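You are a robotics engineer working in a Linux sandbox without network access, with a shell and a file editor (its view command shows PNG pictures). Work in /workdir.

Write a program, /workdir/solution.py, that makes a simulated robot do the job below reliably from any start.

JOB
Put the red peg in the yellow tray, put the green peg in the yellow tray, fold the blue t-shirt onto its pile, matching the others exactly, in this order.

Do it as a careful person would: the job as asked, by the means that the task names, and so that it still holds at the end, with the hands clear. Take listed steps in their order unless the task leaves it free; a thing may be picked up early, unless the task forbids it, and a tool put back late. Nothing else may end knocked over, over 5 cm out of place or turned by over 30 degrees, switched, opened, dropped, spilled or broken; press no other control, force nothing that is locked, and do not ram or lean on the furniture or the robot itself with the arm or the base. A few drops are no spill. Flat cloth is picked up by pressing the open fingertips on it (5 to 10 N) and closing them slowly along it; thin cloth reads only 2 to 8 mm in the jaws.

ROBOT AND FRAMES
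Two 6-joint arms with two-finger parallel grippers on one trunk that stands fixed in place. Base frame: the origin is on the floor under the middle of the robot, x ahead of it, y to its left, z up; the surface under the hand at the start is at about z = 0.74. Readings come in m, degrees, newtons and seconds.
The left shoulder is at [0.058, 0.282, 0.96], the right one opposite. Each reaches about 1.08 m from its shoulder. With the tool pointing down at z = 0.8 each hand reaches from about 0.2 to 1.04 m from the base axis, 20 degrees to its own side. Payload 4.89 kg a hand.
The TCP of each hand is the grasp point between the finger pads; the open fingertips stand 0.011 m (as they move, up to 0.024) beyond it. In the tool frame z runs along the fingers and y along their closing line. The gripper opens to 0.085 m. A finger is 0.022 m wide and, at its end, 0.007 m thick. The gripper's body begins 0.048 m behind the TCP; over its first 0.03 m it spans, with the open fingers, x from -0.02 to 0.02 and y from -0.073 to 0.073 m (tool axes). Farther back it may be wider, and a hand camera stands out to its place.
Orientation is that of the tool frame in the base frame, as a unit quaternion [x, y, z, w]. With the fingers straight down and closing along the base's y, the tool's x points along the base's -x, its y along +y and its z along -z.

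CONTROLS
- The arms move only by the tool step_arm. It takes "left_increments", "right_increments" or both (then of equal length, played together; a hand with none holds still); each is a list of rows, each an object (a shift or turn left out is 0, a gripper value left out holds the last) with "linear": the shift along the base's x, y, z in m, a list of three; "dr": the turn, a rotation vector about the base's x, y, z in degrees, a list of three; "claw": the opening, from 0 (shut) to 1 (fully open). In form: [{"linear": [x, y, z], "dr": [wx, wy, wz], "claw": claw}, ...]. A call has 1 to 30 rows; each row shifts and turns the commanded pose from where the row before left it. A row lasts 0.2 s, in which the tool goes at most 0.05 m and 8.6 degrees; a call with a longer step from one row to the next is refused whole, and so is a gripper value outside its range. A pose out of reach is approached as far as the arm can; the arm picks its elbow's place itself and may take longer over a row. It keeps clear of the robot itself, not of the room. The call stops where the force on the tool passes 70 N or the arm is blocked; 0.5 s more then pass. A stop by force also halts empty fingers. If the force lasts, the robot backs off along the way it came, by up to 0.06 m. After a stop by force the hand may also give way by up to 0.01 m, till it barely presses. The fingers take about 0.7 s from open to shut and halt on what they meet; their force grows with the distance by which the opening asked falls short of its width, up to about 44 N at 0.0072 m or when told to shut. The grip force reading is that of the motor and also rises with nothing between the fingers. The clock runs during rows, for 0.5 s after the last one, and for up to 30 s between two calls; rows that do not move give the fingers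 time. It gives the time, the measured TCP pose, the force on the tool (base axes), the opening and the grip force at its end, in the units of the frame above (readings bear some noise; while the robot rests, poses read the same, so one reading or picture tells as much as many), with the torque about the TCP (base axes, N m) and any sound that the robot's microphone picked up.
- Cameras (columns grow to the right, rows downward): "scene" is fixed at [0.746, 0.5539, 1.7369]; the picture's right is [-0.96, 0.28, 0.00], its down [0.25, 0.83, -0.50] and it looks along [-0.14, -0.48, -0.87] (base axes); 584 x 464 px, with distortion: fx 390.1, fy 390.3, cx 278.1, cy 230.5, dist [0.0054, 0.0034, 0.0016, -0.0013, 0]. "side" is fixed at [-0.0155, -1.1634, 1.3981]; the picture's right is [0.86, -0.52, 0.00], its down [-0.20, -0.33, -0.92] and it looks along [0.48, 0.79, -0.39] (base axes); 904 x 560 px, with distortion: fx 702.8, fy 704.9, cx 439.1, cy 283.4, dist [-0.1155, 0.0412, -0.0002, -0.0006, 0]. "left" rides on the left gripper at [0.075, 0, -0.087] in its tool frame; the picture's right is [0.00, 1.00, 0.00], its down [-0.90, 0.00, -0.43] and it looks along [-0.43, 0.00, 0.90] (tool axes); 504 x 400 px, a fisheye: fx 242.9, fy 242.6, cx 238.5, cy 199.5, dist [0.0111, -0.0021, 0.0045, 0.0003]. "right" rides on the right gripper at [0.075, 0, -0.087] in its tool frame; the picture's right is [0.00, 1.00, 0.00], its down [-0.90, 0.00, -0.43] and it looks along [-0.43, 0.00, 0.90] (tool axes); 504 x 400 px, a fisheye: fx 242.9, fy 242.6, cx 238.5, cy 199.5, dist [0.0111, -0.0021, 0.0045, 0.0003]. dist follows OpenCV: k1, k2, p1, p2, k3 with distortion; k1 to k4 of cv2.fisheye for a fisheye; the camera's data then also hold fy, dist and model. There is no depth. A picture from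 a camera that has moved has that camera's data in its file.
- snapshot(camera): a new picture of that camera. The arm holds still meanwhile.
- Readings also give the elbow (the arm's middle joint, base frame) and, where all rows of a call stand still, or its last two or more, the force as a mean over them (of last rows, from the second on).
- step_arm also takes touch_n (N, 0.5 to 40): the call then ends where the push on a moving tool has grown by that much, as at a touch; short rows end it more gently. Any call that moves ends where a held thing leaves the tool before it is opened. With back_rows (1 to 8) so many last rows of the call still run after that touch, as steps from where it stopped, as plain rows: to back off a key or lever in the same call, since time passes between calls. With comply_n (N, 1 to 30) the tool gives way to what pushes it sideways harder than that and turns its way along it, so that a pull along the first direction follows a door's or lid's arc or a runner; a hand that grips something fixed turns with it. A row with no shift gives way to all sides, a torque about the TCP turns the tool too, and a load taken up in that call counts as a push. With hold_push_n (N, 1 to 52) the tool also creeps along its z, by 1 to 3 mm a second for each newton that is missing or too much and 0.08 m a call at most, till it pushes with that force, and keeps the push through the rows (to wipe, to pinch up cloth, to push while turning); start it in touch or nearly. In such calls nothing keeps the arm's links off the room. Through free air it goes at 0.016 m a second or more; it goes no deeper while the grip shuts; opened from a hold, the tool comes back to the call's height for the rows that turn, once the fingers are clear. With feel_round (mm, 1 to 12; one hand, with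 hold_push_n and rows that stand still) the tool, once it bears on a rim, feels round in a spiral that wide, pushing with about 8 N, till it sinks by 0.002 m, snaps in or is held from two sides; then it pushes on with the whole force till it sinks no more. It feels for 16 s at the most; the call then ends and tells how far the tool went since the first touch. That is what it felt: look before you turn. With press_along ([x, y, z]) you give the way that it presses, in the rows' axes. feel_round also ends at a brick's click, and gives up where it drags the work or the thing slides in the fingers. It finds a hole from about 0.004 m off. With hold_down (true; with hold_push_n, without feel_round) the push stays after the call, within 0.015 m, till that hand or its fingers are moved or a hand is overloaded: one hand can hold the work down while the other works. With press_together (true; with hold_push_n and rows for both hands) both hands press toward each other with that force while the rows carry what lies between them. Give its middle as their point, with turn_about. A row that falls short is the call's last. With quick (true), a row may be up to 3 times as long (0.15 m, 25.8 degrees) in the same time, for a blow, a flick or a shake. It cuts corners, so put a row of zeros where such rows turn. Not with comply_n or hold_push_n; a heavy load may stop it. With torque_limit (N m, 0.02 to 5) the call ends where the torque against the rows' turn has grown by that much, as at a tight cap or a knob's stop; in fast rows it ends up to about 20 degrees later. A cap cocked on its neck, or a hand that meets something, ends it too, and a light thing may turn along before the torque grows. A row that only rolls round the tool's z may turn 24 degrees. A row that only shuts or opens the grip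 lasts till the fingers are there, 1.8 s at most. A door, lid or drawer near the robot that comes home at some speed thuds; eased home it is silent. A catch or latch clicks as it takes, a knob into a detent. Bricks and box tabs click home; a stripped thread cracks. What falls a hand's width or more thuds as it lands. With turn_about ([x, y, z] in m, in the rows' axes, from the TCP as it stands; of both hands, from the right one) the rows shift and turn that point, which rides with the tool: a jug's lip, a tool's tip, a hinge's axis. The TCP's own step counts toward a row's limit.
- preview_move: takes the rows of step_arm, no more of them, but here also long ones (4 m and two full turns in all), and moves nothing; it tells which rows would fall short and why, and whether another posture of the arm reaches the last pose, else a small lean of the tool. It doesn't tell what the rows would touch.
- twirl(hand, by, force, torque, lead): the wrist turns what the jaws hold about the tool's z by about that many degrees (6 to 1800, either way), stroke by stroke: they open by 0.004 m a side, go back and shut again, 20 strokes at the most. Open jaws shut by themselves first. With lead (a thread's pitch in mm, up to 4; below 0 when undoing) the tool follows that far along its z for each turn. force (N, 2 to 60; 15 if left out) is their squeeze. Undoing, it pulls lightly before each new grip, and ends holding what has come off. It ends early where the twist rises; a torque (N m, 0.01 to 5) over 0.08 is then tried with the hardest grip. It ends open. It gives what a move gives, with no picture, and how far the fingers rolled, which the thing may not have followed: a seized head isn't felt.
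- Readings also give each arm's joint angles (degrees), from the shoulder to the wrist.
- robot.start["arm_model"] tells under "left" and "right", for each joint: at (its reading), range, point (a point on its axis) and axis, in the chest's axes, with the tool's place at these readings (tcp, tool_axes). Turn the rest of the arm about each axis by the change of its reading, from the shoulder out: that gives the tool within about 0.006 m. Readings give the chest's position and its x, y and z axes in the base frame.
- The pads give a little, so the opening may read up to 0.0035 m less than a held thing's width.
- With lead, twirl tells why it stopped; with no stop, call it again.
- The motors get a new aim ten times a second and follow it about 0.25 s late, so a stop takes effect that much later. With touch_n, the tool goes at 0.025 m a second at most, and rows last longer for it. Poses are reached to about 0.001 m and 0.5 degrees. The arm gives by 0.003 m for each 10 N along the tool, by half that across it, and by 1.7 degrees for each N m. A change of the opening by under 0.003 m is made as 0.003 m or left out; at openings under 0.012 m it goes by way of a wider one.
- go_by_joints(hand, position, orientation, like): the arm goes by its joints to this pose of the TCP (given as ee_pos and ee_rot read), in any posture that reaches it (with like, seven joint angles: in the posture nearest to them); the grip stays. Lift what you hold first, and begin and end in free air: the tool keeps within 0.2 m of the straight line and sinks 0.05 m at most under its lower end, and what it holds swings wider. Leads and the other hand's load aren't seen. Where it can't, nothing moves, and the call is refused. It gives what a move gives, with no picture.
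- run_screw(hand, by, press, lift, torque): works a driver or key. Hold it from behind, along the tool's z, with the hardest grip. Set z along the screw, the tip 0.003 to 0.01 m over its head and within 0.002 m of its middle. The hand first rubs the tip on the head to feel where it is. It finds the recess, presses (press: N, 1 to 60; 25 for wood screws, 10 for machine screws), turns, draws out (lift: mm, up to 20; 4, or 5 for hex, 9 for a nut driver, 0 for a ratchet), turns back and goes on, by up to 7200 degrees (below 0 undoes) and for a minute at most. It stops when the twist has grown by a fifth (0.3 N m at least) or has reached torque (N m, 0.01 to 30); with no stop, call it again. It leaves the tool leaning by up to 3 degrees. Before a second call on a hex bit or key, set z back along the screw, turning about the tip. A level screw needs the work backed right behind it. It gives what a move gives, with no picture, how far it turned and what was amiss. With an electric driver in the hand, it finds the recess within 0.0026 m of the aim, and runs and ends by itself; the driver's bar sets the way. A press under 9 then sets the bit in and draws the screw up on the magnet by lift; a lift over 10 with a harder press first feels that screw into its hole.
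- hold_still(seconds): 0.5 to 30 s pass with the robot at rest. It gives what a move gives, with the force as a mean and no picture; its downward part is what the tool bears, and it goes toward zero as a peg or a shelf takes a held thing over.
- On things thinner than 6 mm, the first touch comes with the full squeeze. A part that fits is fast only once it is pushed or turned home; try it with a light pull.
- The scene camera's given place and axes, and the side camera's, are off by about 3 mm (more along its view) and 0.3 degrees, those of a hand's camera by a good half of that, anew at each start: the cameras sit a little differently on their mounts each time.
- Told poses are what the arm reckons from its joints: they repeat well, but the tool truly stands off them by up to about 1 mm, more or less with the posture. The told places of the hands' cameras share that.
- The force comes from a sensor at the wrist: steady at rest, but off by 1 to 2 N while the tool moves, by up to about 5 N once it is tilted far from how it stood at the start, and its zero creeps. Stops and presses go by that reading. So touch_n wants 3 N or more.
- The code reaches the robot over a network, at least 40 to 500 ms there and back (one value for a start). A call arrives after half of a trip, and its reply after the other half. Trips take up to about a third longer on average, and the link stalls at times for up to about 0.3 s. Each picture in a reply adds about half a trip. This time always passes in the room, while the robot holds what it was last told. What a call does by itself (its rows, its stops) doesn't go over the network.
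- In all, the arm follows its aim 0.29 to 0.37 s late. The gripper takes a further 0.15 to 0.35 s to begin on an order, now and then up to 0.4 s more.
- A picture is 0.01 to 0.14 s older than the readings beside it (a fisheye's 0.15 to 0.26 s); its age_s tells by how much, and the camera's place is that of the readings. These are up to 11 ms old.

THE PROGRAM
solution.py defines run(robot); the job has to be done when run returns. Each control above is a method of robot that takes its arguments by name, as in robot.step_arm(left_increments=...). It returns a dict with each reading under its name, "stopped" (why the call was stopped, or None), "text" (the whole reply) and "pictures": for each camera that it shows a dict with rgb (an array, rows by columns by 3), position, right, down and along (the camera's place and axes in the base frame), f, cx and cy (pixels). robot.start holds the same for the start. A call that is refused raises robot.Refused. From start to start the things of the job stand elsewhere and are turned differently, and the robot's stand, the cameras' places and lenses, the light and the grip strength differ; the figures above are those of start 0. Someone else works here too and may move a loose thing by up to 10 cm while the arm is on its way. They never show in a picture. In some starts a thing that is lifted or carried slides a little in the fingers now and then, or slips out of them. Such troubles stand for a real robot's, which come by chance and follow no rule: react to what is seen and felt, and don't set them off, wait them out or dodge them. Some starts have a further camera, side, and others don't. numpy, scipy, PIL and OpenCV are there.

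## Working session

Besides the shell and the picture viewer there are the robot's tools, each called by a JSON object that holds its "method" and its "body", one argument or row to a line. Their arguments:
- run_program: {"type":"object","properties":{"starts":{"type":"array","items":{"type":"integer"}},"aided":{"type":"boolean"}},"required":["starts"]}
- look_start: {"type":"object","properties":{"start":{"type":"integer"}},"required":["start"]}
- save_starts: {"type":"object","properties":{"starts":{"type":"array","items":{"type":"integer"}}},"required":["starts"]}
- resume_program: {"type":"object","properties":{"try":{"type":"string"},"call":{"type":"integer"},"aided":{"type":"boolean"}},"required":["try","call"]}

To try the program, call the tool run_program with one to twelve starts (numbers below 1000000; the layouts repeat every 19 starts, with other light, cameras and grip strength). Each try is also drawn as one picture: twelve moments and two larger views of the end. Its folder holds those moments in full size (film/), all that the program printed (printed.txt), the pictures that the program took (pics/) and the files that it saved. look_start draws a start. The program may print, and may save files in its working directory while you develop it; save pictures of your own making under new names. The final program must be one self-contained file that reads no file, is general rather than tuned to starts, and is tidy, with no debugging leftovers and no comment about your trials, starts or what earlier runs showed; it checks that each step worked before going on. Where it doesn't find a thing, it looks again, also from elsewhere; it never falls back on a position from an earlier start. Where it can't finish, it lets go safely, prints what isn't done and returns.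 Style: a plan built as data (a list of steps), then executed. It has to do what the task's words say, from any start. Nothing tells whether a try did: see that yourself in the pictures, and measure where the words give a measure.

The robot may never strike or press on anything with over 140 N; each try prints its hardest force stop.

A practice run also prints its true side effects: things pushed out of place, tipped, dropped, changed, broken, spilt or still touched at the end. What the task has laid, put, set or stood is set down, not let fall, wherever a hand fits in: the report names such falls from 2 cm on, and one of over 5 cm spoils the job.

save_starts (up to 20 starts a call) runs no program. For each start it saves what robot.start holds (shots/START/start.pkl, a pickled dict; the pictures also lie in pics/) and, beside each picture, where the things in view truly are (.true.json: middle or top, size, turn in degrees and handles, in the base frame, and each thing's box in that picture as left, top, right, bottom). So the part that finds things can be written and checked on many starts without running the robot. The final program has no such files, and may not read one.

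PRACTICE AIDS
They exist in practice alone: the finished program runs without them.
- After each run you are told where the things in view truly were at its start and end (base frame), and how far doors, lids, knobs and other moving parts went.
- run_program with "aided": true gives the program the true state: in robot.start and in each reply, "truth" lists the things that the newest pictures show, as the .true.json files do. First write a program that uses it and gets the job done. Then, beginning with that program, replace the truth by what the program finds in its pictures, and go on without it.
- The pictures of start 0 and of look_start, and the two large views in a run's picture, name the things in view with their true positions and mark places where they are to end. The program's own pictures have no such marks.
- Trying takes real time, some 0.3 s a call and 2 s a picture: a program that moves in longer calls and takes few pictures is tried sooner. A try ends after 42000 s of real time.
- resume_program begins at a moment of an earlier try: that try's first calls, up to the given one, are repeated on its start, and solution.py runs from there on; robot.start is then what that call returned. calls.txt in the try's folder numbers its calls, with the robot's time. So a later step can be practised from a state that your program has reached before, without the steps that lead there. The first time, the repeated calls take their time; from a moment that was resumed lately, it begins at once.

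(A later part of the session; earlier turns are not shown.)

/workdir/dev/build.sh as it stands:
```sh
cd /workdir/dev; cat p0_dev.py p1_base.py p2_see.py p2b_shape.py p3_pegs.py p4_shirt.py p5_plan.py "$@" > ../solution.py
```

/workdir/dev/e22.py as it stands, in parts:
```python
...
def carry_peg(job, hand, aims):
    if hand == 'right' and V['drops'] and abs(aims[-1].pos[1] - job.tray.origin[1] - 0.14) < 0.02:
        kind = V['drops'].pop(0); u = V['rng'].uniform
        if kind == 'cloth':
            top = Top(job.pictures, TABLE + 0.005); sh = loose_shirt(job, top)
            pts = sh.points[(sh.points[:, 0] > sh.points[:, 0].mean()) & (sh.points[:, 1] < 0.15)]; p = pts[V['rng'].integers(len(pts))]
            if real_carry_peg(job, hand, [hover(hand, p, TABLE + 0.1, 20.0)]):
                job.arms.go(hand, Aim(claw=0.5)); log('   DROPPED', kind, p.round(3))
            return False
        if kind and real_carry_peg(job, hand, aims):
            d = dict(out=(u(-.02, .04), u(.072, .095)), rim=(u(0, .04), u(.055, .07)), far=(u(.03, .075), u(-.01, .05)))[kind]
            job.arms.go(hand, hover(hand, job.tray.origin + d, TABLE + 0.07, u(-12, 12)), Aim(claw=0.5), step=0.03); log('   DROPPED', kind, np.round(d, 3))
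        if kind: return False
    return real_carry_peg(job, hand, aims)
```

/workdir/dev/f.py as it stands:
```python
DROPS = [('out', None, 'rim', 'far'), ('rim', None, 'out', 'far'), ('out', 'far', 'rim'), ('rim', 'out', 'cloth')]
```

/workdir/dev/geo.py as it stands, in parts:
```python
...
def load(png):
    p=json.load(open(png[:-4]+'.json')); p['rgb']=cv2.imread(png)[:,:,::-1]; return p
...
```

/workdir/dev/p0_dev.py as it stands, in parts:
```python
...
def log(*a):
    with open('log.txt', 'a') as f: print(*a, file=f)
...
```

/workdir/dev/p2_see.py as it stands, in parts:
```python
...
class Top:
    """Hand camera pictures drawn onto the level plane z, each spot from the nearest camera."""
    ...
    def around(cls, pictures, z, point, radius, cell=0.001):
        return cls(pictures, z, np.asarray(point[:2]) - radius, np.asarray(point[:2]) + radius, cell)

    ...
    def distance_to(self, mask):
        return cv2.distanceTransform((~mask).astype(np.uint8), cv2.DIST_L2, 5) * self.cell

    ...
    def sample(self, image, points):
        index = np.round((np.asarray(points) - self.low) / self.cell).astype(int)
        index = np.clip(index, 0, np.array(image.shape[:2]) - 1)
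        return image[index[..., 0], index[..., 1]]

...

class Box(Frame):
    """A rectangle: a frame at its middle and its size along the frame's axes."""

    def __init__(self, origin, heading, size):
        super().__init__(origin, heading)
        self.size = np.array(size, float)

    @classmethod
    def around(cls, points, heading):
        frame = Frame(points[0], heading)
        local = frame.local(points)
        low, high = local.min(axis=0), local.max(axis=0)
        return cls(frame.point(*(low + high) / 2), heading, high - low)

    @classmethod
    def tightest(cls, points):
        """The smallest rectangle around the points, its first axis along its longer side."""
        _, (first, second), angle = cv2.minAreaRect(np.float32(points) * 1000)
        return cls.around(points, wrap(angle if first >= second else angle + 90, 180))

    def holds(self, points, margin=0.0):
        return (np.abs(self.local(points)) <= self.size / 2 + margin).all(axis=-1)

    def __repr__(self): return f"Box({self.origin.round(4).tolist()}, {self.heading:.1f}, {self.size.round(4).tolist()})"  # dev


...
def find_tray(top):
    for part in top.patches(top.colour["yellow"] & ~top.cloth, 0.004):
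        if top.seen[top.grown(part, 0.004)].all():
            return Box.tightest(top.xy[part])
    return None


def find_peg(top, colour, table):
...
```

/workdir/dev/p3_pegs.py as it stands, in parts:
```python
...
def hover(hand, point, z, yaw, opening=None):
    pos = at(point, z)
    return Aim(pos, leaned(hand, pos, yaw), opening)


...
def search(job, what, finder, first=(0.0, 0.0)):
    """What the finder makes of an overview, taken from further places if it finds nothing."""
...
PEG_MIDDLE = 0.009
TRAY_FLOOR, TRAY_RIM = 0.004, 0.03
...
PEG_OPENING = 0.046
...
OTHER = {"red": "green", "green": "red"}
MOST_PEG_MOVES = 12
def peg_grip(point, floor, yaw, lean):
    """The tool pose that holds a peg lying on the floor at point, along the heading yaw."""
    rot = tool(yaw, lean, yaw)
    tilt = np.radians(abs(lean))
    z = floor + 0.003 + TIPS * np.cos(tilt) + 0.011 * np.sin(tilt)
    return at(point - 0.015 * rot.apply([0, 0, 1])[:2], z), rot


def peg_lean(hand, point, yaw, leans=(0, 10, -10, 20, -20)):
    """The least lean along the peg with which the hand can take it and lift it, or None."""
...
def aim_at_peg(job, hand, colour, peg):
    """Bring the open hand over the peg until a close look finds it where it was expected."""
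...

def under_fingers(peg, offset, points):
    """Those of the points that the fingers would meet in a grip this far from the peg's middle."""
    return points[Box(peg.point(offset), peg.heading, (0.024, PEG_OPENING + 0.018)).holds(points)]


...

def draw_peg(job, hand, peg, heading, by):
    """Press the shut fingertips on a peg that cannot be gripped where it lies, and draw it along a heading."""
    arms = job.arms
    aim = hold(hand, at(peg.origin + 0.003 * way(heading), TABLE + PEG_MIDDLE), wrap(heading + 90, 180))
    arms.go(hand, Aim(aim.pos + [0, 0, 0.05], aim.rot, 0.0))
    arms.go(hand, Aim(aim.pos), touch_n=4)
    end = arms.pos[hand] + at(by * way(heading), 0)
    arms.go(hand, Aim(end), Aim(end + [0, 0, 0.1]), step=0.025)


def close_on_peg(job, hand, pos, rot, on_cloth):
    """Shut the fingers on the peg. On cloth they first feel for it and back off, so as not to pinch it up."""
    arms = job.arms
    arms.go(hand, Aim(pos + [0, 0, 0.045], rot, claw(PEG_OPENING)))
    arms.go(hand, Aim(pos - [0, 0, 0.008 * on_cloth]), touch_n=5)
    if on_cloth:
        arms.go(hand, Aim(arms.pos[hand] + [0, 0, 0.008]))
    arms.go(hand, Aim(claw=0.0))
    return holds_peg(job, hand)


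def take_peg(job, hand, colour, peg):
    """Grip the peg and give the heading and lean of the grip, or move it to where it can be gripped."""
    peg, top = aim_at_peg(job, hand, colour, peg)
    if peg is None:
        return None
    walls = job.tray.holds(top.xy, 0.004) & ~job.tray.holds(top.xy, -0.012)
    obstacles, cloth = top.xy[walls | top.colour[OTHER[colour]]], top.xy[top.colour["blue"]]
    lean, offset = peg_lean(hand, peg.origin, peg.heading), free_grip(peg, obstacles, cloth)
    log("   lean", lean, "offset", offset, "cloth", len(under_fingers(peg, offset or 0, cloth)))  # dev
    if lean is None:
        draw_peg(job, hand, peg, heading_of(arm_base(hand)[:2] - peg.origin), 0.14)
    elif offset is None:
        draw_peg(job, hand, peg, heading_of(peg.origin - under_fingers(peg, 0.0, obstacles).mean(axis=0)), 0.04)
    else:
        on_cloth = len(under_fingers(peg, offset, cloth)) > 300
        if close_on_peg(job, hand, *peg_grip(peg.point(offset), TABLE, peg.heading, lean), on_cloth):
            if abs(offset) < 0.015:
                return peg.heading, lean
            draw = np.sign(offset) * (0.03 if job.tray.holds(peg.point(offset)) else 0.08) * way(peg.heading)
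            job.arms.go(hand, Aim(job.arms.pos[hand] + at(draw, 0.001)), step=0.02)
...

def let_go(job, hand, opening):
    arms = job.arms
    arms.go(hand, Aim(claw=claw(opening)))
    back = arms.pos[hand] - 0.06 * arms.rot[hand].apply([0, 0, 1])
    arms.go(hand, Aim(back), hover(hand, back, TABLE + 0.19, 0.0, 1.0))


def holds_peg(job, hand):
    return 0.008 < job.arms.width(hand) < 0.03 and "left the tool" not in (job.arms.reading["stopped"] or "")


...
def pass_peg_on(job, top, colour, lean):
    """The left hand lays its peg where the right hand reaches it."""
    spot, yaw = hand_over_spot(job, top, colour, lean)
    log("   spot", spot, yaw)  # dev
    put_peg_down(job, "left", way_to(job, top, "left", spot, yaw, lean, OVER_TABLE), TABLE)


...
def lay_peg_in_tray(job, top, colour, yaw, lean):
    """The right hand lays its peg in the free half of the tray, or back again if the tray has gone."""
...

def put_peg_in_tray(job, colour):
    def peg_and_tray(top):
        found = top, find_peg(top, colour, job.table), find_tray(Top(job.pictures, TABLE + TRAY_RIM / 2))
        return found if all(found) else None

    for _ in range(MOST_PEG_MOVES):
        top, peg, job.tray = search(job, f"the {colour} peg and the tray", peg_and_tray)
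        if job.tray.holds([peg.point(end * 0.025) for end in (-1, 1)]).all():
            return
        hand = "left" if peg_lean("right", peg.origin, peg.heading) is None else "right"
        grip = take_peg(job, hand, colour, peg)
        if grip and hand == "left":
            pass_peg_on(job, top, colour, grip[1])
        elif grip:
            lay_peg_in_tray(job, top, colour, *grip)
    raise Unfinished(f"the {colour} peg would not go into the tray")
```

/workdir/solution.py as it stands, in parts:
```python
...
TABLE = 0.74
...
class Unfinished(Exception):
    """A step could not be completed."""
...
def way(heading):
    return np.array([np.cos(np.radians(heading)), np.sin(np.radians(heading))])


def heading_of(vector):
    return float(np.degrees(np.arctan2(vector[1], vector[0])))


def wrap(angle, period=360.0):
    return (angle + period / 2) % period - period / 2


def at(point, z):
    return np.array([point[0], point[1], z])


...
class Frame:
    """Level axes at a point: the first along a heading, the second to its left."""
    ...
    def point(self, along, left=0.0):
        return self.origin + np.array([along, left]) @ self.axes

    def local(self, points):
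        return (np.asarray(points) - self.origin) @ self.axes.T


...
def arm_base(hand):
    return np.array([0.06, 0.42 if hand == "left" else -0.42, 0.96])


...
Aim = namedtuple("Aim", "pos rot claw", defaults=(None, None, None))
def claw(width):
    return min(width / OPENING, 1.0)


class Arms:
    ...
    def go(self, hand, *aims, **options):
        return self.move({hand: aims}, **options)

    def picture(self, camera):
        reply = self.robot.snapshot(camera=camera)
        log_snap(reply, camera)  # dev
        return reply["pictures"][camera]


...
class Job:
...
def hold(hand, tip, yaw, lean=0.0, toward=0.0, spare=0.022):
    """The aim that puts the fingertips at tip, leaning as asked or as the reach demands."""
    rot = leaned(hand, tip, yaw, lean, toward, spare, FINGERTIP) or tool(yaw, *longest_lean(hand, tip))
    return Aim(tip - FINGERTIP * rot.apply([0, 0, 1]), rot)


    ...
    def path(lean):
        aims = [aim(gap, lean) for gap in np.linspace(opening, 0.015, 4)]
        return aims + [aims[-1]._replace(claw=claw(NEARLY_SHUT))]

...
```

```bash
cd /workdir; sh_() { echo "=== $1"; grep -v '     T \|snap\|overview\|SHORT\|let_go\|aim_at_peg' runs/035_start$1/log.txt | python3 -c "
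import sys,re
for l in sys.stdin:
    l=l.rstrip()
    l=re.sub(r'stop=stopped in row (\d+) \((\w+) hand\): (.{22}).*?\|',r'STOP \3 |',l)
    l=re.sub(r'\| [lr] \[0\.5[67]\d*, (0\.2[45]\d*|-0\.3[23]\d*), 1\.3\d*\][^|]*','',l)
    l=re.sub(r'<[^\]]*\]',']',l); l=re.sub(r'rows=\d+ wall=\d+ |stop=None ','',l)
    print(l[:170])
" | head -$2; }; sh_ 1021 70 | tail -50; sh_ 1016 45
```

```text
34 [carry_peg] t=54.8 | l [0.651, 0.13, 1.33] F [-1.0, 1.2, 0.1] w 0.0852 ff 0.1 | r [0.932, -0.526, 0.81] F [-0.5, 0.3, -0.1] w 0.0425 ff 0.2
   DROPPED rim [0.007 0.066]
   peg red Box([0.9387, -0.5055], 7.1, [0.0834, 0.0254]) -> Box([0.9389, -0.5039], 7.9, [0.0808, 0.0207])
   lean 0 offset None cloth 0
45 [draw_peg] t=70.5 | l [0.65, 0.13, 1.329] F [-0.7, -0.1, -0.7] w 0.0852 ff 0.1 | r [0.938, -0.5, 0.822] F [0.2, 0.3, 0.3] w 0.0 ff 18.7
46 [draw_peg] t=73.3 STOP the force on the tool  | l [0.65, 0.13, 1.329] F [-1.2, 0.6, -0.6] w 0.0852 ff 0.1 | r [0.938, -0.5, 0.781] F [-0.3, -0.2, 1.5] w 0.0 ff 13.1
47 [draw_peg] t=76.2 | l [0.65, 0.13, 1.329] F [-1.1, 1.0, -0.7] w 0.0852 ff 0.0 | r [0.933, -0.46, 0.881] F [0.0, -0.3, -0.3] w 0.0 ff 18.6
   peg red Box([0.9383, -0.502], 8.0, [0.0838, 0.0247]) -> Box([0.9387, -0.5001], 8.5, [0.0802, 0.0202])
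   lean 0 offset None cloth 0
56 [draw_peg] t=89.3 | l [0.65, 0.131, 1.331] F [-0.4, 0.8, -0.1] w 0.0852 ff 0.0 | r [0.939, -0.497, 0.82] F [-0.8, -0.1, 0.3] w 0.0 ff 18.6
57 [draw_peg] t=91.9 STOP the force on the tool  | l [0.65, 0.131, 1.331] F [-1.3, 0.8, 0.2] w 0.0852 ff 0.1 | r [0.939, -0.497, 0.781] F [-0.9, 0.6, 1.3] w 0.0 ff 12.7
58 [draw_peg] t=94.9 | l [0.65, 0.13, 1.331] F [-1.4, 0.6, -0.7] w 0.0852 ff 0.1 | r [0.934, -0.458, 0.881] F [-0.2, 0.3, -0.6] w 0.0 ff 19.0
   peg red Box([0.9378, -0.4991], 8.9, [0.0821, 0.0251]) -> Box([0.9399, -0.4975], 9.3, [0.0797, 0.0202])
   lean 0 offset None cloth 0
67 [draw_peg] t=106.7 | l [0.651, 0.129, 1.329] F [-1.2, 1.1, 0.4] w 0.0852 ff 0.1 | r [0.94, -0.495, 0.82] F [-0.1, -0.3, 0.3] w 0.0 ff 17.7
68 [draw_peg] t=109.4 STOP the force on the tool  | l [0.651, 0.129, 1.329] F [-1.5, 0.5, 0.5] w 0.0852 ff 0.0 | r [0.94, -0.495, 0.782] F [-0.2, -0.3, 0.9] w 0.0 ff 13.6
69 [draw_peg] t=111.4 | l [0.651, 0.129, 1.329] F [-1.3, 0.8, 0.0] w 0.0852 ff 0.1 | r [0.934, -0.454, 0.881] F [-0.3, 0.3, -0.3] w 0.0 ff 17.3
   peg red Box([0.9377, -0.4954], 7.9, [0.0816, 0.0254]) -> Box([0.9387, -0.4939], 9.1, [0.0791, 0.0201])
   lean 0 offset 0.029999999999999992 cloth 0
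78 [close_on_peg] t=122.6 | l [0.65, 0.131, 1.33] F [-1.1, 0.7, 0.0] w 0.0852 ff 0.0 | r [0.969, -0.488, 0.812] F [-0.2, 0.0, 0.2] w 0.0461 ff 0.0
79 [close_on_peg] t=125.2 | l [0.65, 0.131, 1.33] F [-1.3, 0.7, 0.1] w 0.0852 ff 0.2 | r [0.969, -0.489, 0.767] F [-0.1, 0.3, 0.2] w 0.0461 ff 0.0
80 [close_on_peg] t=127.5 | l [0.65, 0.131, 1.33] F [-1.5, 0.5, 0.3] w 0.0852 ff 0.0 | r [0.969, -0.489, 0.767] F [-0.3, 0.2, 0.4] w 0.0161 ff 22.9
81 [take_peg] t=128.7 | l [0.65, 0.131, 1.33] F [-1.1, 1.1, -0.1] w 0.0852 ff 0.0 | r [0.983, -0.486, 0.767] F [-0.2, -0.5, 0.5] w 0.0161 ff 22.5
   peg red Box([0.9537, -0.495], 9.4, [0.083, 0.0243]) -> Box([0.9543, -0.494], 9.9, [0.0809, 0.0197])
   lean 0 offset 0.011999999999999997 cloth 0
92 [close_on_peg] t=144.0 | l [0.651, 0.129, 1.329] F [-1.1, 0.4, -0.3] w 0.0852 ff 0.1 | r [0.966, -0.492, 0.812] F [-0.1, -0.3, 0.3] w 0.0461 ff 0.0
93 [close_on_peg] t=146.2 STOP the force on the tool  | l [0.651, 0.129, 1.329] F [-1.2, 1.0, -0.3] w 0.0852 ff 0.0 | r [0.966, -0.491, 0.785] F [-0.7, -0.4, 0.7] w 0.046
94 [close_on_peg] t=148.0 | l [0.651, 0.129, 1.329] F [-1.4, 0.9, -0.4] w 0.0852 ff 0.0 | r [0.966, -0.492, 0.785] F [-0.7, 0.3, -0.3] w 0.0 ff 18.8
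   peg red Box([0.9539, -0.4957], 8.8, [0.0831, 0.0243]) -> Box([0.9549, -0.4934], 9.6, [0.0807, 0.0199])
   lean 0 offset 0.0 cloth 0
105 [close_on_peg] t=162.5 | l [0.651, 0.13, 1.33] F [-1.2, 1.1, 0.2] w 0.0852 ff 0.0 | r [0.954, -0.494, 0.812] F [0.2, 0.5, -0.6] w 0.0463 ff 0.1
106 [close_on_peg] t=164.7 STOP the force on the tool  | l [0.65, 0.13, 1.33] F [-1.4, 0.4, 0.0] w 0.0852 ff 0.1 | r [0.954, -0.494, 0.786] F [-0.5, 0.7, 1.1] w 0.0463 ff
107 [close_on_peg] t=166.2 | l [0.65, 0.131, 1.33] F [-1.5, 0.3, 0.2] w 0.0852 ff 0.1 | r [0.955, -0.495, 0.788] F [-0.3, 0.9, 2.5] w 0.0 ff 17.5
   peg red Box([0.9527, -0.4952], 8.8, [0.0817, 0.0238]) -> Box([0.9543, -0.4932], 8.9, [0.0811, 0.0199])
   lean 0 offset 0.0 cloth 0
118 [close_on_peg] t=180.2 | l [0.65, 0.131, 1.33] F [-1.1, 0.9, -0.3] w 0.0852 ff 0.0 | r [0.954, -0.493, 0.811] F [0.3, 0.5, 0.1] w 0.0463 ff 0.1
119 [close_on_peg] t=182.8 | l [0.65, 0.131, 1.33] F [-1.4, 0.7, -0.3] w 0.0852 ff 0.0 | r [0.954, -0.493, 0.766] F [-0.5, 0.4, -0.2] w 0.0463 ff 0.1
120 [close_on_peg] t=185.1 | l [0.65, 0.131, 1.33] F [-1.4, 0.8, -0.1] w 0.0852 ff 0.0 | r [0.954, -0.493, 0.766] F [0.2, 0.4, 0.4] w 0.0161 ff 22.2
   way [([0.946, -0.475, 0.81], 0), ([0.946, -0.456, 0.81], 0)]
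121 [carry_peg] t=186.9 | l [0.65, 0.131, 1.33] F [-1.3, 0.9, -0.3] w 0.0852 ff 0.0 | r [0.946, -0.456, 0.809] F [-0.2, -0.4, -0.4] w 0.0161 ff 22.7
122 [carry_peg] t=188.9 | l [0.65, 0.13, 1.33] F [-1.4, 0.6, 0.3] w 0.0852 ff 0.0 | r [0.939, -0.518, 0.809] F [0.0, 0.5, -0.6] w 0.0425 ff 0.1
   DROPPED out [0.013 0.078]
   peg red Box([0.9416, -0.5098], 8.9, [0.0838, 0.0277]) -> Box([0.9438, -0.508], 10.1, [0.0805, 0.0205])
   lean 0 offset None cloth 0
133 [draw_peg] t=203.7 | l [0.65, 0.13, 1.33] F [-1.1, 1.6, 0.1] w 0.0852 ff 0.0 | r [0.943, -0.505, 0.82] F [0.0, -0.1, -0.2] w 0.0 ff 18.9
134 [draw_peg] t=206.3 STOP the force on the tool  | l [0.65, 0.13, 1.33] F [-1.6, 1.1, 0.0] w 0.0852 ff 0.0 | r [0.943, -0.504, 0.781] F [0.0, 0.6, 1.2] w 0.0 ff 17.4
135 [draw_peg] t=208.3 | l [0.65, 0.13, 1.33] F [-2.1, 1.6, -0.1] w 0.0852 ff 0.1 | r [0.936, -0.465, 0.881] F [-0.5, 0.1, -0.6] w 0.0 ff 18.8
   peg red Box([0.9415, -0.5076], 10.2, [0.0834, 0.0257]) -> Box([0.9427, -0.5054], 10.6, [0.0804, 0.0203])
   lean 0 offset None cloth 0
144 [draw_peg] t=219.1 | l [0.651, 0.13, 1.33] F [-1.1, 0.8, -0.6] w 0.0852 ff 0.0 | r [0.942, -0.502, 0.821] F [-0.2, -0.2, 0.2] w 0.0 ff 18.4
=== 1016
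V ['rim', 'out', 'cloth']
STAGE survey
survey [ 0.235  1.107  0.695 -0.905] Box([0.83, -0.4938], -90.0, [0.1325, 0.12]) Box([0.5552, -0.5267], 4.0, [0.3513, 0.2777])
STAGE pegs
   peg red Box([0.6794, 0.3807], 58.5, [0.0752, 0.027]) -> Box([0.6804, 0.3839], 58.0, [0.0785, 0.0245])
   lean 0 offset 0.0 cloth 0
9 [close_on_peg] t=8.8 | l [0.68, 0.384, 0.811] F [-0.5, -0.3, 0.3] w 0.0462 ff 0.1 
10 [close_on_peg] t=11.3 | l [0.68, 0.384, 0.766] F [0.0, -0.6, 0.3] w 0.0462 ff 0.1 
11 [close_on_peg] t=12.9 | l [0.68, 0.384, 0.766] F [0.2, -0.5, 0.4] w 0.0178 ff 27.6 
   spot [ 0.81999992 -0.05      ] 25.958771489856247
   way [([0.74, 0.167, 0.795], 0), ([0.82, -0.05, 0.795], 0)]
12 [carry_peg] t=17.4 | l [0.82, -0.05, 0.794] F [-0.3, 0.0, 0.0] w 0.0178 ff 27.9 
13 [put_peg_down] t=19.8 STOP the force on the tool  | l [0.82, -0.049, 0.766] F [-0.3, -0.5, 0.3] w 0.0178 ff 27.4 
   peg red Box([0.8164, -0.0526], 28.4, [0.0762, 0.0249]) -> Box([0.8196, -0.0513], 27.0, [0.0774, 0.0224])
   lean 0 offset 0.0 cloth 0
21 [close_on_peg] t=33.9 | r [0.819, -0.052, 0.812] F [0.4, 0.1, 0.4] w 0.0462 ff 0.2
22 [close_on_peg] t=36.4 | r [0.819, -0.052, 0.767] F [0.5, -0.1, 0.0] w 0.0462 ff 0.2
23 [close_on_peg] t=38.5 | r [0.819, -0.052, 0.767] F [0.6, -0.1, 0.1] w 0.0178 ff 27.8
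   way [([0.84, -0.203, 0.81], 0), ([0.85, -0.354, 0.81], 0)]
24 [carry_peg] t=42.1 | r [0.848, -0.354, 0.81] F [0.3, 0.4, 0.5] w 0.0178 ff 27.6
25 [carry_peg] t=44.0 | r [0.859, -0.432, 0.81] F [0.8, 0.5, 0.0] w 0.0422 ff 0.0
   DROPPED rim [0.03  0.061]
   peg red Box([0.8751, -0.4408], -14.7, [0.0733, 0.0249]) -> Box([0.8688, -0.4357], -13.2, [0.0882, 0.0254])
   lean 0 offset None cloth 0
33 [draw_peg] t=57.3 | r [0.867, -0.439, 0.822] F [0.7, -0.1, 0.4] w 0.0 ff 22.7
34 [draw_peg] t=58.9 STOP the force on the tool  | r [0.867, -0.439, 0.81] F [0.4, 0.3, 1.2] w 0.0 ff 22.6
35 [draw_peg] t=60.8 | r [0.852, -0.477, 0.91] F [0.2, 0.0, -0.1] w 0.0 ff 23.1
   peg red Box([0.8718, -0.4428], -14.7, [0.0729, 0.0243]) -> Box([0.8698, -0.4372], -13.4, [0.0874, 0.0257])
   lean 0 offset None cloth 0
41 [draw_peg] t=69.5 | r [0.867, -0.44, 0.821] F [-0.2, 0.0, 0.3] w 0.0 ff 20.0
42 [draw_peg] t=71.0 STOP the force on the tool  | r [0.867, -0.44, 0.81] F [-0.1, 0.3, 1.3] w 0.0 ff 17.8
43 [draw_peg] t=73.0 | r [0.842, -0.471, 0.909] F [0.3, 0.6, -0.2] w 0.0 ff 20.3
   peg red Box([0.871, -0.4459], -14.0, [0.0752, 0.0255]) -> Box([0.8662, -0.44], -12.4, [0.0883, 0.0264])
   lean 0 offset None cloth 0
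49 [draw_peg] t=83.1 | r [0.866, -0.443, 0.821] F [-0.2, 0.2, 0.6] w 0.0 ff 22.0
50 [draw_peg] t=84.7 STOP the force on the tool  | r [0.866, -0.443, 0.81] F [-0.4, 0.1, 1.3] w 0.0 ff 22.5
51 [draw_peg] t=86.6 | r [0.854, -0.482, 0.91] F [0.5, -0.1, 0.2] w 0.0 ff 22.5
   peg red Box([0.8713, -0.4454], -12.6, [0.0754, 0.0263]) -> Box([0.8665, -0.4396], -12.4, [0.0883, 0.0269])
   lean 0 offset None cloth 0
57 [draw_peg] t=95.1 | r [0.865, -0.443, 0.821] F [0.1, 0.3, 0.4] w 0.0 ff 22.7
58 [draw_peg] t=96.6 STOP the force on the tool  | r [0.866, -0.443, 0.81] F [-0.3, 0.2, 1.6] w 0.0 ff 22.5
59 [draw_peg] t=98.6 | r [0.854, -0.482, 0.91] F [0.4, -0.2, -0.2] w 0.0 ff 22.2
   peg red Box([0.8713, -0.4442], -15.4, [0.0748, 0.0241]) -> Box([0.8671, -0.4408], -12.5, [0.0879, 0.0262])
   lean 0 offset None cloth 0
65 [draw_peg] t=107.1 | r [0.866, -0.444, 0.821] F [-0.3, 0.2, 0.4] w 0.0 ff 22.6
```

```bash
cd /workdir; cat > dev/pl.sh <<'E'
echo "=== $1"; grep -v '     T \|snap\|overview\|SHORT\|let_go\|aim_at_peg' /workdir/runs/$1/log.txt | python3 -c "
import sys,re
for l in sys.stdin:
    l=l.rstrip()
    l=re.sub(r'stop=stopped in row (\d+) \((\w+) hand\): (.{22}).*?\|',r'STOP \3 |',l)
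    l=re.sub(r'\| [lr] \[[-\d.]+, [-\d.]+, 1\.3\d*\][^|]*','',l)
    l=re.sub(r'<[^\]]*\]',']',l); l=re.sub(r'rows=\d+ wall=\d+ |stop=None ','',l)
    print(l[:170])
"
E
sh dev/pl.sh 035_start1013 | head -42; for s in 1007 1009 1011 1012 1013 1016 1017 1019 1021 1023 1024 1025; do echo $s $(grep -E 'DROPPED|offset|left the' runs/035_start$s/log.txt | sed 's/.*left the.*/SLIP/; s/lean [-0-9]* offset/o/; s/cloth 0//; s/DROPPED/D/' | cut -c1-34 | tr -s ' ' | tr '\n' ';'); done; ls runs/035_start1013/pics | head -30 | grep png | tr '\n' ' '
```

```text
=== 035_start1013
V ['rim', 'out', 'cloth']
STAGE survey
survey [ 0.232  1.155  0.695 -0.903] Box([0.8787, -0.4938], -90.0, [0.1325, 0.1225]) Box([0.6055, -0.472], -2.2, [0.3496, 0.2786])
STAGE pegs
   peg red Box([0.7432, 0.2822], -63.5, [0.0749, 0.0257]) -> Box([0.7407, 0.2803], -67.6, [0.0788, 0.0238])
   lean 0 offset -0.036 cloth 39
9 [close_on_peg] t=11.2 | l [0.727, 0.314, 0.812] F [0.2, 0.2, 0.7] w 0.0464 ff 0.1 
10 [close_on_peg] t=13.9 | l [0.727, 0.314, 0.767] F [0.0, 0.0, 0.4] w 0.0464 ff 0.0 
11 [close_on_peg] t=16.3 | l [0.727, 0.314, 0.767] F [-0.6, 0.1, 0.4] w 0.0212 ff 36.6 
12 [take_peg] t=18.2 | l [0.696, 0.387, 0.768] F [0.3, -0.8, 0.0] w 0.0212 ff 36.8 
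   peg red Box([0.7154, 0.3535], -59.1, [0.0733, 0.0292]) -> Box([0.714, 0.3531], -61.5, [0.0785, 0.0246])
   lean 0 offset -0.03 cloth 12
20 [close_on_peg] t=32.0 | l [0.699, 0.378, 0.811] F [0.2, 0.7, 0.6] w 0.046 ff 0.0 
21 [close_on_peg] t=34.8 | l [0.699, 0.378, 0.766] F [0.0, -0.1, 0.2] w 0.046 ff 0.0 
22 [close_on_peg] t=37.2 | l [0.699, 0.378, 0.767] F [-0.2, -0.3, 1.5] w 0.0208 ff 37.0 
23 [take_peg] t=39.2 | l [0.661, 0.449, 0.768] F [0.3, -1.0, 0.3] w 0.0208 ff 37.1 
   peg red Box([0.6797, 0.4229], -52.7, [0.076, 0.0285]) -> Box([0.6779, 0.4216], -56.8, [0.0791, 0.0239])
   lean 0 offset -0.024 cloth 0
31 [close_on_peg] t=52.9 | l [0.665, 0.441, 0.811] F [0.1, 0.0, 0.2] w 0.0464 ff 0.0 
32 [close_on_peg] t=55.6 | l [0.664, 0.441, 0.766] F [-0.2, 0.0, 1.1] w 0.0464 ff 0.0 
33 [close_on_peg] t=57.4 | l [0.665, 0.441, 0.767] F [-0.1, 0.4, 2.1] w 0.0204 ff 36.4 
34 [take_peg] t=59.4 | l [0.621, 0.507, 0.766] F [0.2, -0.2, 0.4] w 0.0204 ff 36.8 
   peg red Box([0.6348, 0.4877], -55.7, [0.0769, 0.0299]) -> Box([0.6337, 0.4869], -55.7, [0.0776, 0.0244])
   lean 0 offset 0.0 cloth 0
42 [close_on_peg] t=73.0 | l [0.634, 0.486, 0.811] F [0.1, -0.1, 0.6] w 0.046 ff 0.0 
43 [close_on_peg] t=75.8 | l [0.633, 0.486, 0.766] F [-0.2, 0.2, 0.4] w 0.046 ff 0.1 
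44 [close_on_peg] t=77.8 | l [0.633, 0.486, 0.766] F [-0.2, 0.2, 0.3] w 0.0172 ff 36.4 
   spot [0.86749993 0.025     ] 28.85844030083488
   way [([0.934, 0.371, 0.795], 0), ([0.867, 0.025, 0.795], 0)]
45 [carry_peg] t=83.7 | l [0.868, 0.024, 0.794] F [0.0, 0.2, 0.2] w 0.0172 ff 37.3 
46 [put_peg_down] t=86.0 STOP the force on the tool  | l [0.868, 0.024, 0.766] F [-0.3, 0.1, 1.1] w 0.0172 ff 36.5 
   peg red Box([0.8685, 0.0197], 30.6, [0.0742, 0.0289]) -> Box([0.8658, 0.0228], 30.9, [0.0765, 0.022])
   lean 10 offset 0.0 cloth 0
54 [close_on_peg] t=102.1 | r [0.863, 0.022, 0.814] F [-0.6, 0.2, 0.0] w 0.0464 ff 0.1
55 [close_on_peg] t=104.9 | r [0.863, 0.022, 0.769] F [-0.6, -0.3, 0.3] w 0.0464 ff 0.0
56 [close_on_peg] t=106.9 | r [0.863, 0.022, 0.769] F [-0.4, -0.4, 0.5] w 0.0172 ff 36.8
   way [([0.881, -0.166, 0.812], 10), ([0.896, -0.354, 0.812], 10)]
57 [carry_peg] t=111.0 | r [0.897, -0.354, 0.812] F [-0.6, 0.2, 0.2] w 0.0172 ff 36.6
58 [carry_peg] t=113.4 | r [0.899, -0.436, 0.81] F [-0.3, 0.1, 0.3] w 0.0428 ff 0.0
   DROPPED rim [0.02  0.057]
STAGE pegs
1007 o 0.0 ; o 0.0 ; D out [0.035 0.094]; o 0.023999999999999994 ; o 0.0 ; o 0.0 ; o 0.0 ; D rim [0.012 0.069]; o None ; o None ; o None ; o None ; o -0.018 ; o 0.0 ; D far [0.066 0.006]; o 0.017999999999999995 ; o 0.0 ;
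1009 o 0.0 ; D out [0.025 0.095]; o 0.0 ; o 0.0 ; o 0.0 ; o 0.0 ; D rim [0.008 0.065];
1011 o 0.0 ; o 0.0 ; D out [0.01 0.08]; o 0.0 ; o 0.0 ; o 0.0 ; D rim [0.016 0.06 ];
1012 o 0.0 ; D out [-0. 0.09]; o 0.005999999999999998 ; o 0.011999999999999997 ; o 0.0 ; o 0.0 ; o 0.0 ; D rim [0.014 0.057];
1013 o -0.036 cloth 39; o -0.03 cloth 12; o -0.024 ; o 0.0 ; o 0.0 ; D rim [0.02 0.057]; o -0.03 cloth 9; o 0.0 cloth 1; D out [0.025 0.093]; o None ; o None ; o None ; o 0.0 ; D cloth [0.67 0.105]; o -0.006000000000000002 cloth 1;
1016 o 0.0 ; o 0.0 ; D rim [0.03 0.061]; o None ; o None ; o None ; o None ; o None ; o None ; o None ; o None ; o None ; o None ;
1017 o 0.0 ; o 0.0 ; o 0.0 ; D out [0.024 0.077]; o 0.036 ; o 0.0 ; D far [0.04 0.025]; o 0.0 ; D rim [0.026 0.059];
1019 o 0.0 ; D out [-0.011 0.09 ]; o None ; o None ; o 0.0 ; o None ; o 0.0 ; D far [0.062 0.04 ]; o 0.0 ; D rim [0.021 0.061]; o None ; o 0.0 ; o 0.0 ;
1021 o 0.0 ; o 0.0 ; D rim [0.007 0.066]; o None ; o None ; o None ; o 0.029999999999999992 ; o 0.011999999999999997 ; o 0.0 ; o 0.0 ; D out [0.013 0.078]; o None ; o None ; o 0.029999999999999992 ;
1023 o 0.0 ; D rim [0.036 0.065]; o 0.0 ; o 0.0 ;
1024 o 0.0 ; D rim [0.015 0.068]; o 0.0 ; o 0.0 ; o 0.0 ; D out [-0.012 0.076]; o 0.0 ; D far [0.066 0.025]; o 0.0 ;SLIP; o 0.029999999999999992 ; o 0.0 ;
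1025 o 0.0 ; D rim [0.023 0.062]; o 0.0 ;
000_left.png 000_right.png 000_scene.png 000_side.png 002_left.png 003_right.png 005_left.png 007_right.png 009_left.png 020_left.png 021_right.png 024_left.png 034_left.png 035_right.png 038_left.png 
```

```bash
cd /workdir; python3 - <<'E'
import cv2,numpy as np,glob
fs=['runs/035_start1013/pics/009_left.png','runs/035_start1013/pics/024_left.png','runs/035_start1013/pics/038_left.png']
for s in ('1016','1021','1009'):
    g=sorted(glob.glob(f'runs/035_start{s}/pics/*_right.png')); print(s,[x[-13:] for x in g][-6:])
fs+=[sorted(glob.glob('runs/035_start1016/pics/*_right.png'))[-1],sorted(glob.glob('runs/035_start1021/pics/*_right.png'))[-1],sorted(glob.glob('runs/035_start1009/pics/*_right.png'))[-1]]
ims=[cv2.resize(cv2.imread(f)[20:280,80:400],(640,520),interpolation=cv2.INTER_CUBIC) for f in fs]
cv2.imwrite('/tmp/a.png',np.vstack([np.hstack(ims[:3]),np.hstack(ims[3:])]))
E
```

```text
1016 ['106_right.png', '108_right.png', '115_right.png', '118_right.png', '125_right.png', '127_right.png']
1021 ['166_right.png', '170_right.png', '172_right.png', '179_right.png', '182_right.png', '184_right.png']
1009 ['041_right.png', '044_right.png', '058_right.png', '073_right.png', '076_right.png', '089_right.png']
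```

View /tmp/a.png

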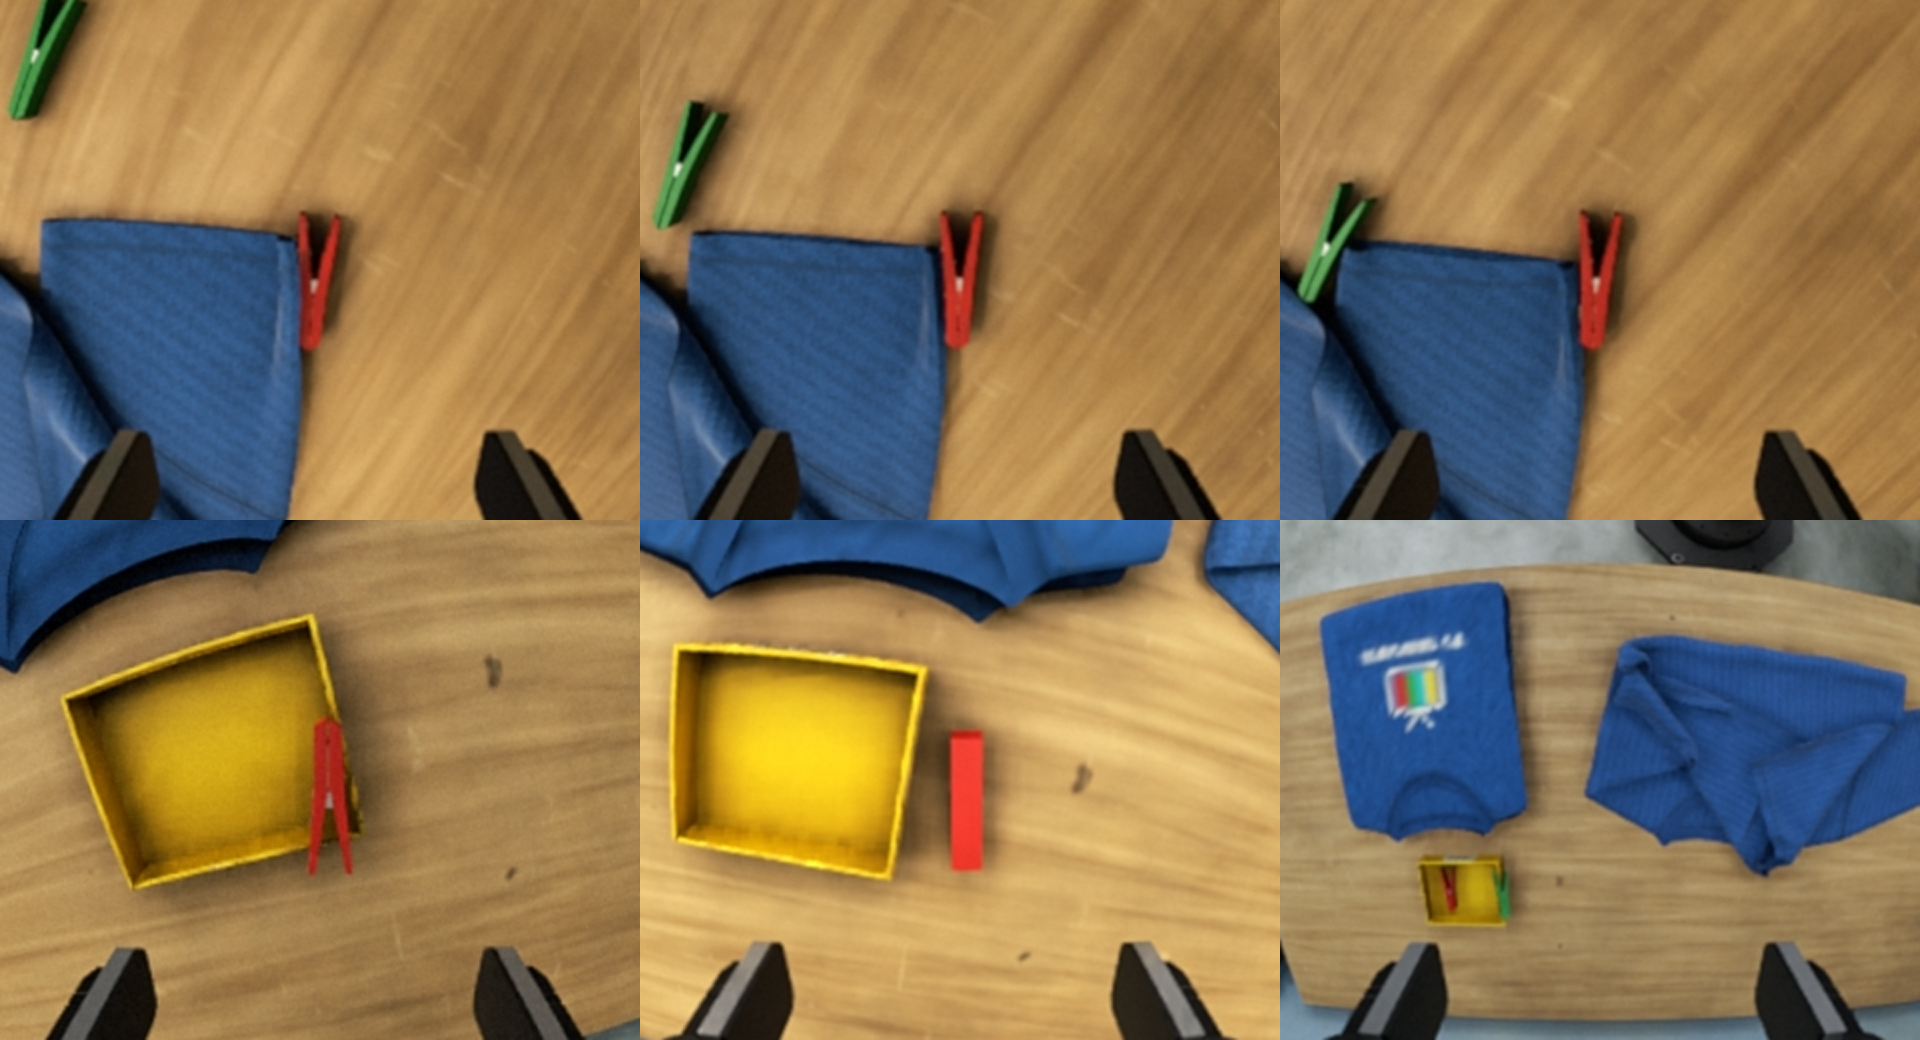

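```bash
cd /workdir/dev; python3 - <<'E'
s=open('p3_pegs.py').read()
a=s.index('def under_fingers(');b=s.index('def let_go(')
s=s[:a]+'''def draw_peg(job, hand, peg, heading, by):
    """Press the shut fingertips on a peg that cannot be gripped where it lies, and draw it along a heading."""
    arms = job.arms
    aim = hold(hand, at(peg.origin + 0.003 * way(heading), TABLE + PEG_MIDDLE), peg.heading, spare=0.04)
    arms.go(hand, Aim(aim.pos + [0, 0, 0.045], aim.rot, 0.0))
    arms.go(hand, Aim(aim.pos), touch_n=4)
    start = arms.pos[hand] - [0, 0, 0.002]
    end = start + at(by * way(heading), 0)
    arms.go(hand, Aim(start), Aim(start), Aim(end), Aim(end), step=0.012)
    arms.go(hand, Aim(end + [0, 0, 0.1]))


def close_on_peg(job, hand, peg, lean, on_cloth):
    """Shut the fingers on the peg. On cloth they first feel for it and back off, so as not to pinch it up."""
    arms = job.arms
    pos, rot = peg_grip(peg.origin, TABLE, peg.heading, lean)
    arms.go(hand, Aim(pos + [0, 0, 0.045], rot, claw(PEG_OPENING)))
    arms.go(hand, Aim(pos - [0, 0, 0.008 * on_cloth]), touch_n=5)
    if on_cloth:
        arms.go(hand, Aim(arms.pos[hand] + [0, 0, 0.008]))
    arms.go(hand, Aim(claw=0.0))
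    return holds_peg(job, hand)


def take_peg(job, hand, colour, peg):
    """Grip the peg and give the heading and lean of the grip, or else move it to where it can be gripped."""
    peg, top = aim_at_peg(job, hand, colour, peg)
    if peg is None:
        return None
    room = top.distance_to(job.tray.holds(top.xy) | without_specks(top.colour[OTHER[colour]] | top.cloth))
    lean, on_cloth = peg_lean(hand, peg.origin, peg.heading), bool(top.sample(top.cloth, peg.origin))
    log("   lean", lean, "room", top.sample(room, peg.origin).round(3), "cloth", on_cloth)  # dev
    if lean is None:
        draw_peg(job, hand, peg, heading_of(arm_base(hand)[:2] - peg.origin), 0.12)
    elif top.sample(room, peg.origin) < PEG_OPENING / 2 + 0.011 and not on_cloth:
        away = max(range(0, 360, 15), key=lambda heading: top.sample(room, peg.origin + 0.04 * way(heading)))
        draw_peg(job, hand, peg, away, 0.055)
    elif close_on_peg(job, hand, peg, lean, on_cloth):
        return peg.heading, lean
    else:
        let_go(job, hand, PEG_OPENING)
    return None


'''+s[b:]
a=s.index('def put_peg_in_tray(')
s=s[:a]+'''def look_into_tray(job, colour):
    """Place the tray anew from right above. Gives the points of the peg that show inside its rim, and outside."""
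    job.arms.go("right", hover("right", job.tray.origin + [0.05, 0], TABLE + 0.17, 0.0, 1.0))
    top = Top.around([job.arms.picture("right")], TABLE + TRAY_RIM, job.tray.origin, 0.17)
    job.tray = find_tray(top) or job.tray
    points = top.xy[without_specks(top.colour[colour]) & job.tray.holds(top.xy, 0.06)]
    inside = job.tray.holds(points, -0.002)
    log("   in tray", job.tray, inside.sum(), (~inside).sum())  # dev
    return points[inside], points[~inside]


def nudge_off_rim(job, overhang):
    """Sweep the shut fingertips inward just over the rim, against the part of the peg that hangs over it."""
    middle = overhang.mean(axis=0)
    outward = Frame(middle, heading_of(middle - job.tray.origin))
    start = outward.local(overhang)[:, 0].max() + 0.022
    aims = [hold("right", at(outward.point(along), TABLE + TRAY_RIM + height), wrap(outward.heading + 90, 180))
            for along, height in ((start, 0.06), (start, 0.008), (-0.04, 0.008), (-0.04, 0.09))]
    job.arms.go("right", aims[0]._replace(claw=0.0))
    job.arms.go("right", aims[1], aims[1], aims[2], aims[2], aims[3], step=0.015)


def put_peg_in_tray(job, colour):
    def peg_and_tray(top):
        found = top, find_peg(top, colour, job.table), find_tray(Top(job.pictures, TABLE + TRAY_RIM / 2))
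        return found if all(found) else None

    for _ in range(MOST_PEG_MOVES):
        top, peg, job.tray = search(job, f"the {colour} peg and the tray", peg_and_tray)
        if job.tray.holds(peg.origin, 0.06):
            inside, outside = look_into_tray(job, colour)
            if len(inside) > 25 * len(outside):
                return
            if len(inside) > 0.5 * len(outside):
                nudge_off_rim(job, outside)
                continue
        hand = "left" if peg_lean("right", peg.origin, peg.heading) is None else "right"
        grip = take_peg(job, hand, colour, peg)
        if grip and hand == "left":
            pass_peg_on(job, top, colour, grip[1])
        elif grip:
            lay_peg_in_tray(job, top, colour, *grip)
    raise Unfinished(f"the {colour} peg would not go into the tray")


'''
open('p3_pegs.py','w').write(s)
s=open('p2_see.py').read()
s=s.replace('''class Box(Frame):''','''def without_specks(mask):
    return cv2.medianBlur(mask.astype(np.uint8), 3) > 0


class Box(Frame):''')
open('p2_see.py','w').write(s)
E
echo "DROPS = [('out', 'rim', 'far', 'rim'), ('rim', 'out', 'rim', 'far'), ('rim', 'far', 'out', 'rim'), ('out', 'rim', 'out', 'rim')]" > f.py; echo "MOST_PEG_MOVES = 20" >> f.py; sed -i 's/out=(u(-.02, .04), u(.072, .095)), rim=(u(0, .04), u(.055, .07))/out=(u(-.02, .04), u(.072, .088)), rim=(u(0, .04), u(.058, .068))/' e22.py; sh build.sh e22.py f.py
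cat > /tmp/lt.py <<'E'
import sys,glob,numpy as np,cv2,types
sys.path.insert(0,'/workdir/dev')
import os; os.chdir('/workdir/tmp')
G={}; exec(open('/workdir/solution.py').read(),G)
from geo import load
for s,c,o in (('1016','red',(.83,-.49)),('1021','red',(.931,-.595))):
    pic=load(sorted(glob.glob(f'/workdir/runs/035_start{s}/pics/*_right.png'))[-1])
    top=G['Top'].around([pic],.77,o,.17); t=G['find_tray'](top); p=top.xy[G['without_specks'](top.colour[c])]; print(s,t,t.holds(p,-.002).sum(),len(p))
E
python3 -W ignore /tmp/lt.py
```

```text
1016 Box([0.8315, -0.4915], -90.0, [0.129, 0.109]) 1118 1363
1021 Box([0.9286, -0.5943], 89.4, [0.1291, 0.1084]) 14 1332
```

```bash
cd /workdir/dev; echo "DROPS = [('out', 'rim', 'far', 'rim'), ('rim', 'out', 'rim', 'far'), ('rim', 'far', 'out', 'rim'), ('out', 'rim', 'out', 'rim'), ('cloth', 'rim')]" > f.py; echo "MOST_PEG_MOVES = 20" >> f.py; sed -i 's/(sh.points\[:, 1\] < 0.15)\]/(sh.points[:, 1] < 0.15) \& (sh.depth[sh.mask] > 0.05)]/' e22.py; sh build.sh e22.py f.py; grep -n 'sh.depth' ../solution.py | cut -c1-200
```

```text
1409:            pts = sh.points[(sh.points[:, 0] > sh.points[:, 0].mean()) & (sh.points[:, 1] < 0.15) & (sh.depth[sh.mask] > 0.05)]; p = pts[V['rng'].integers(len(pts))]
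```

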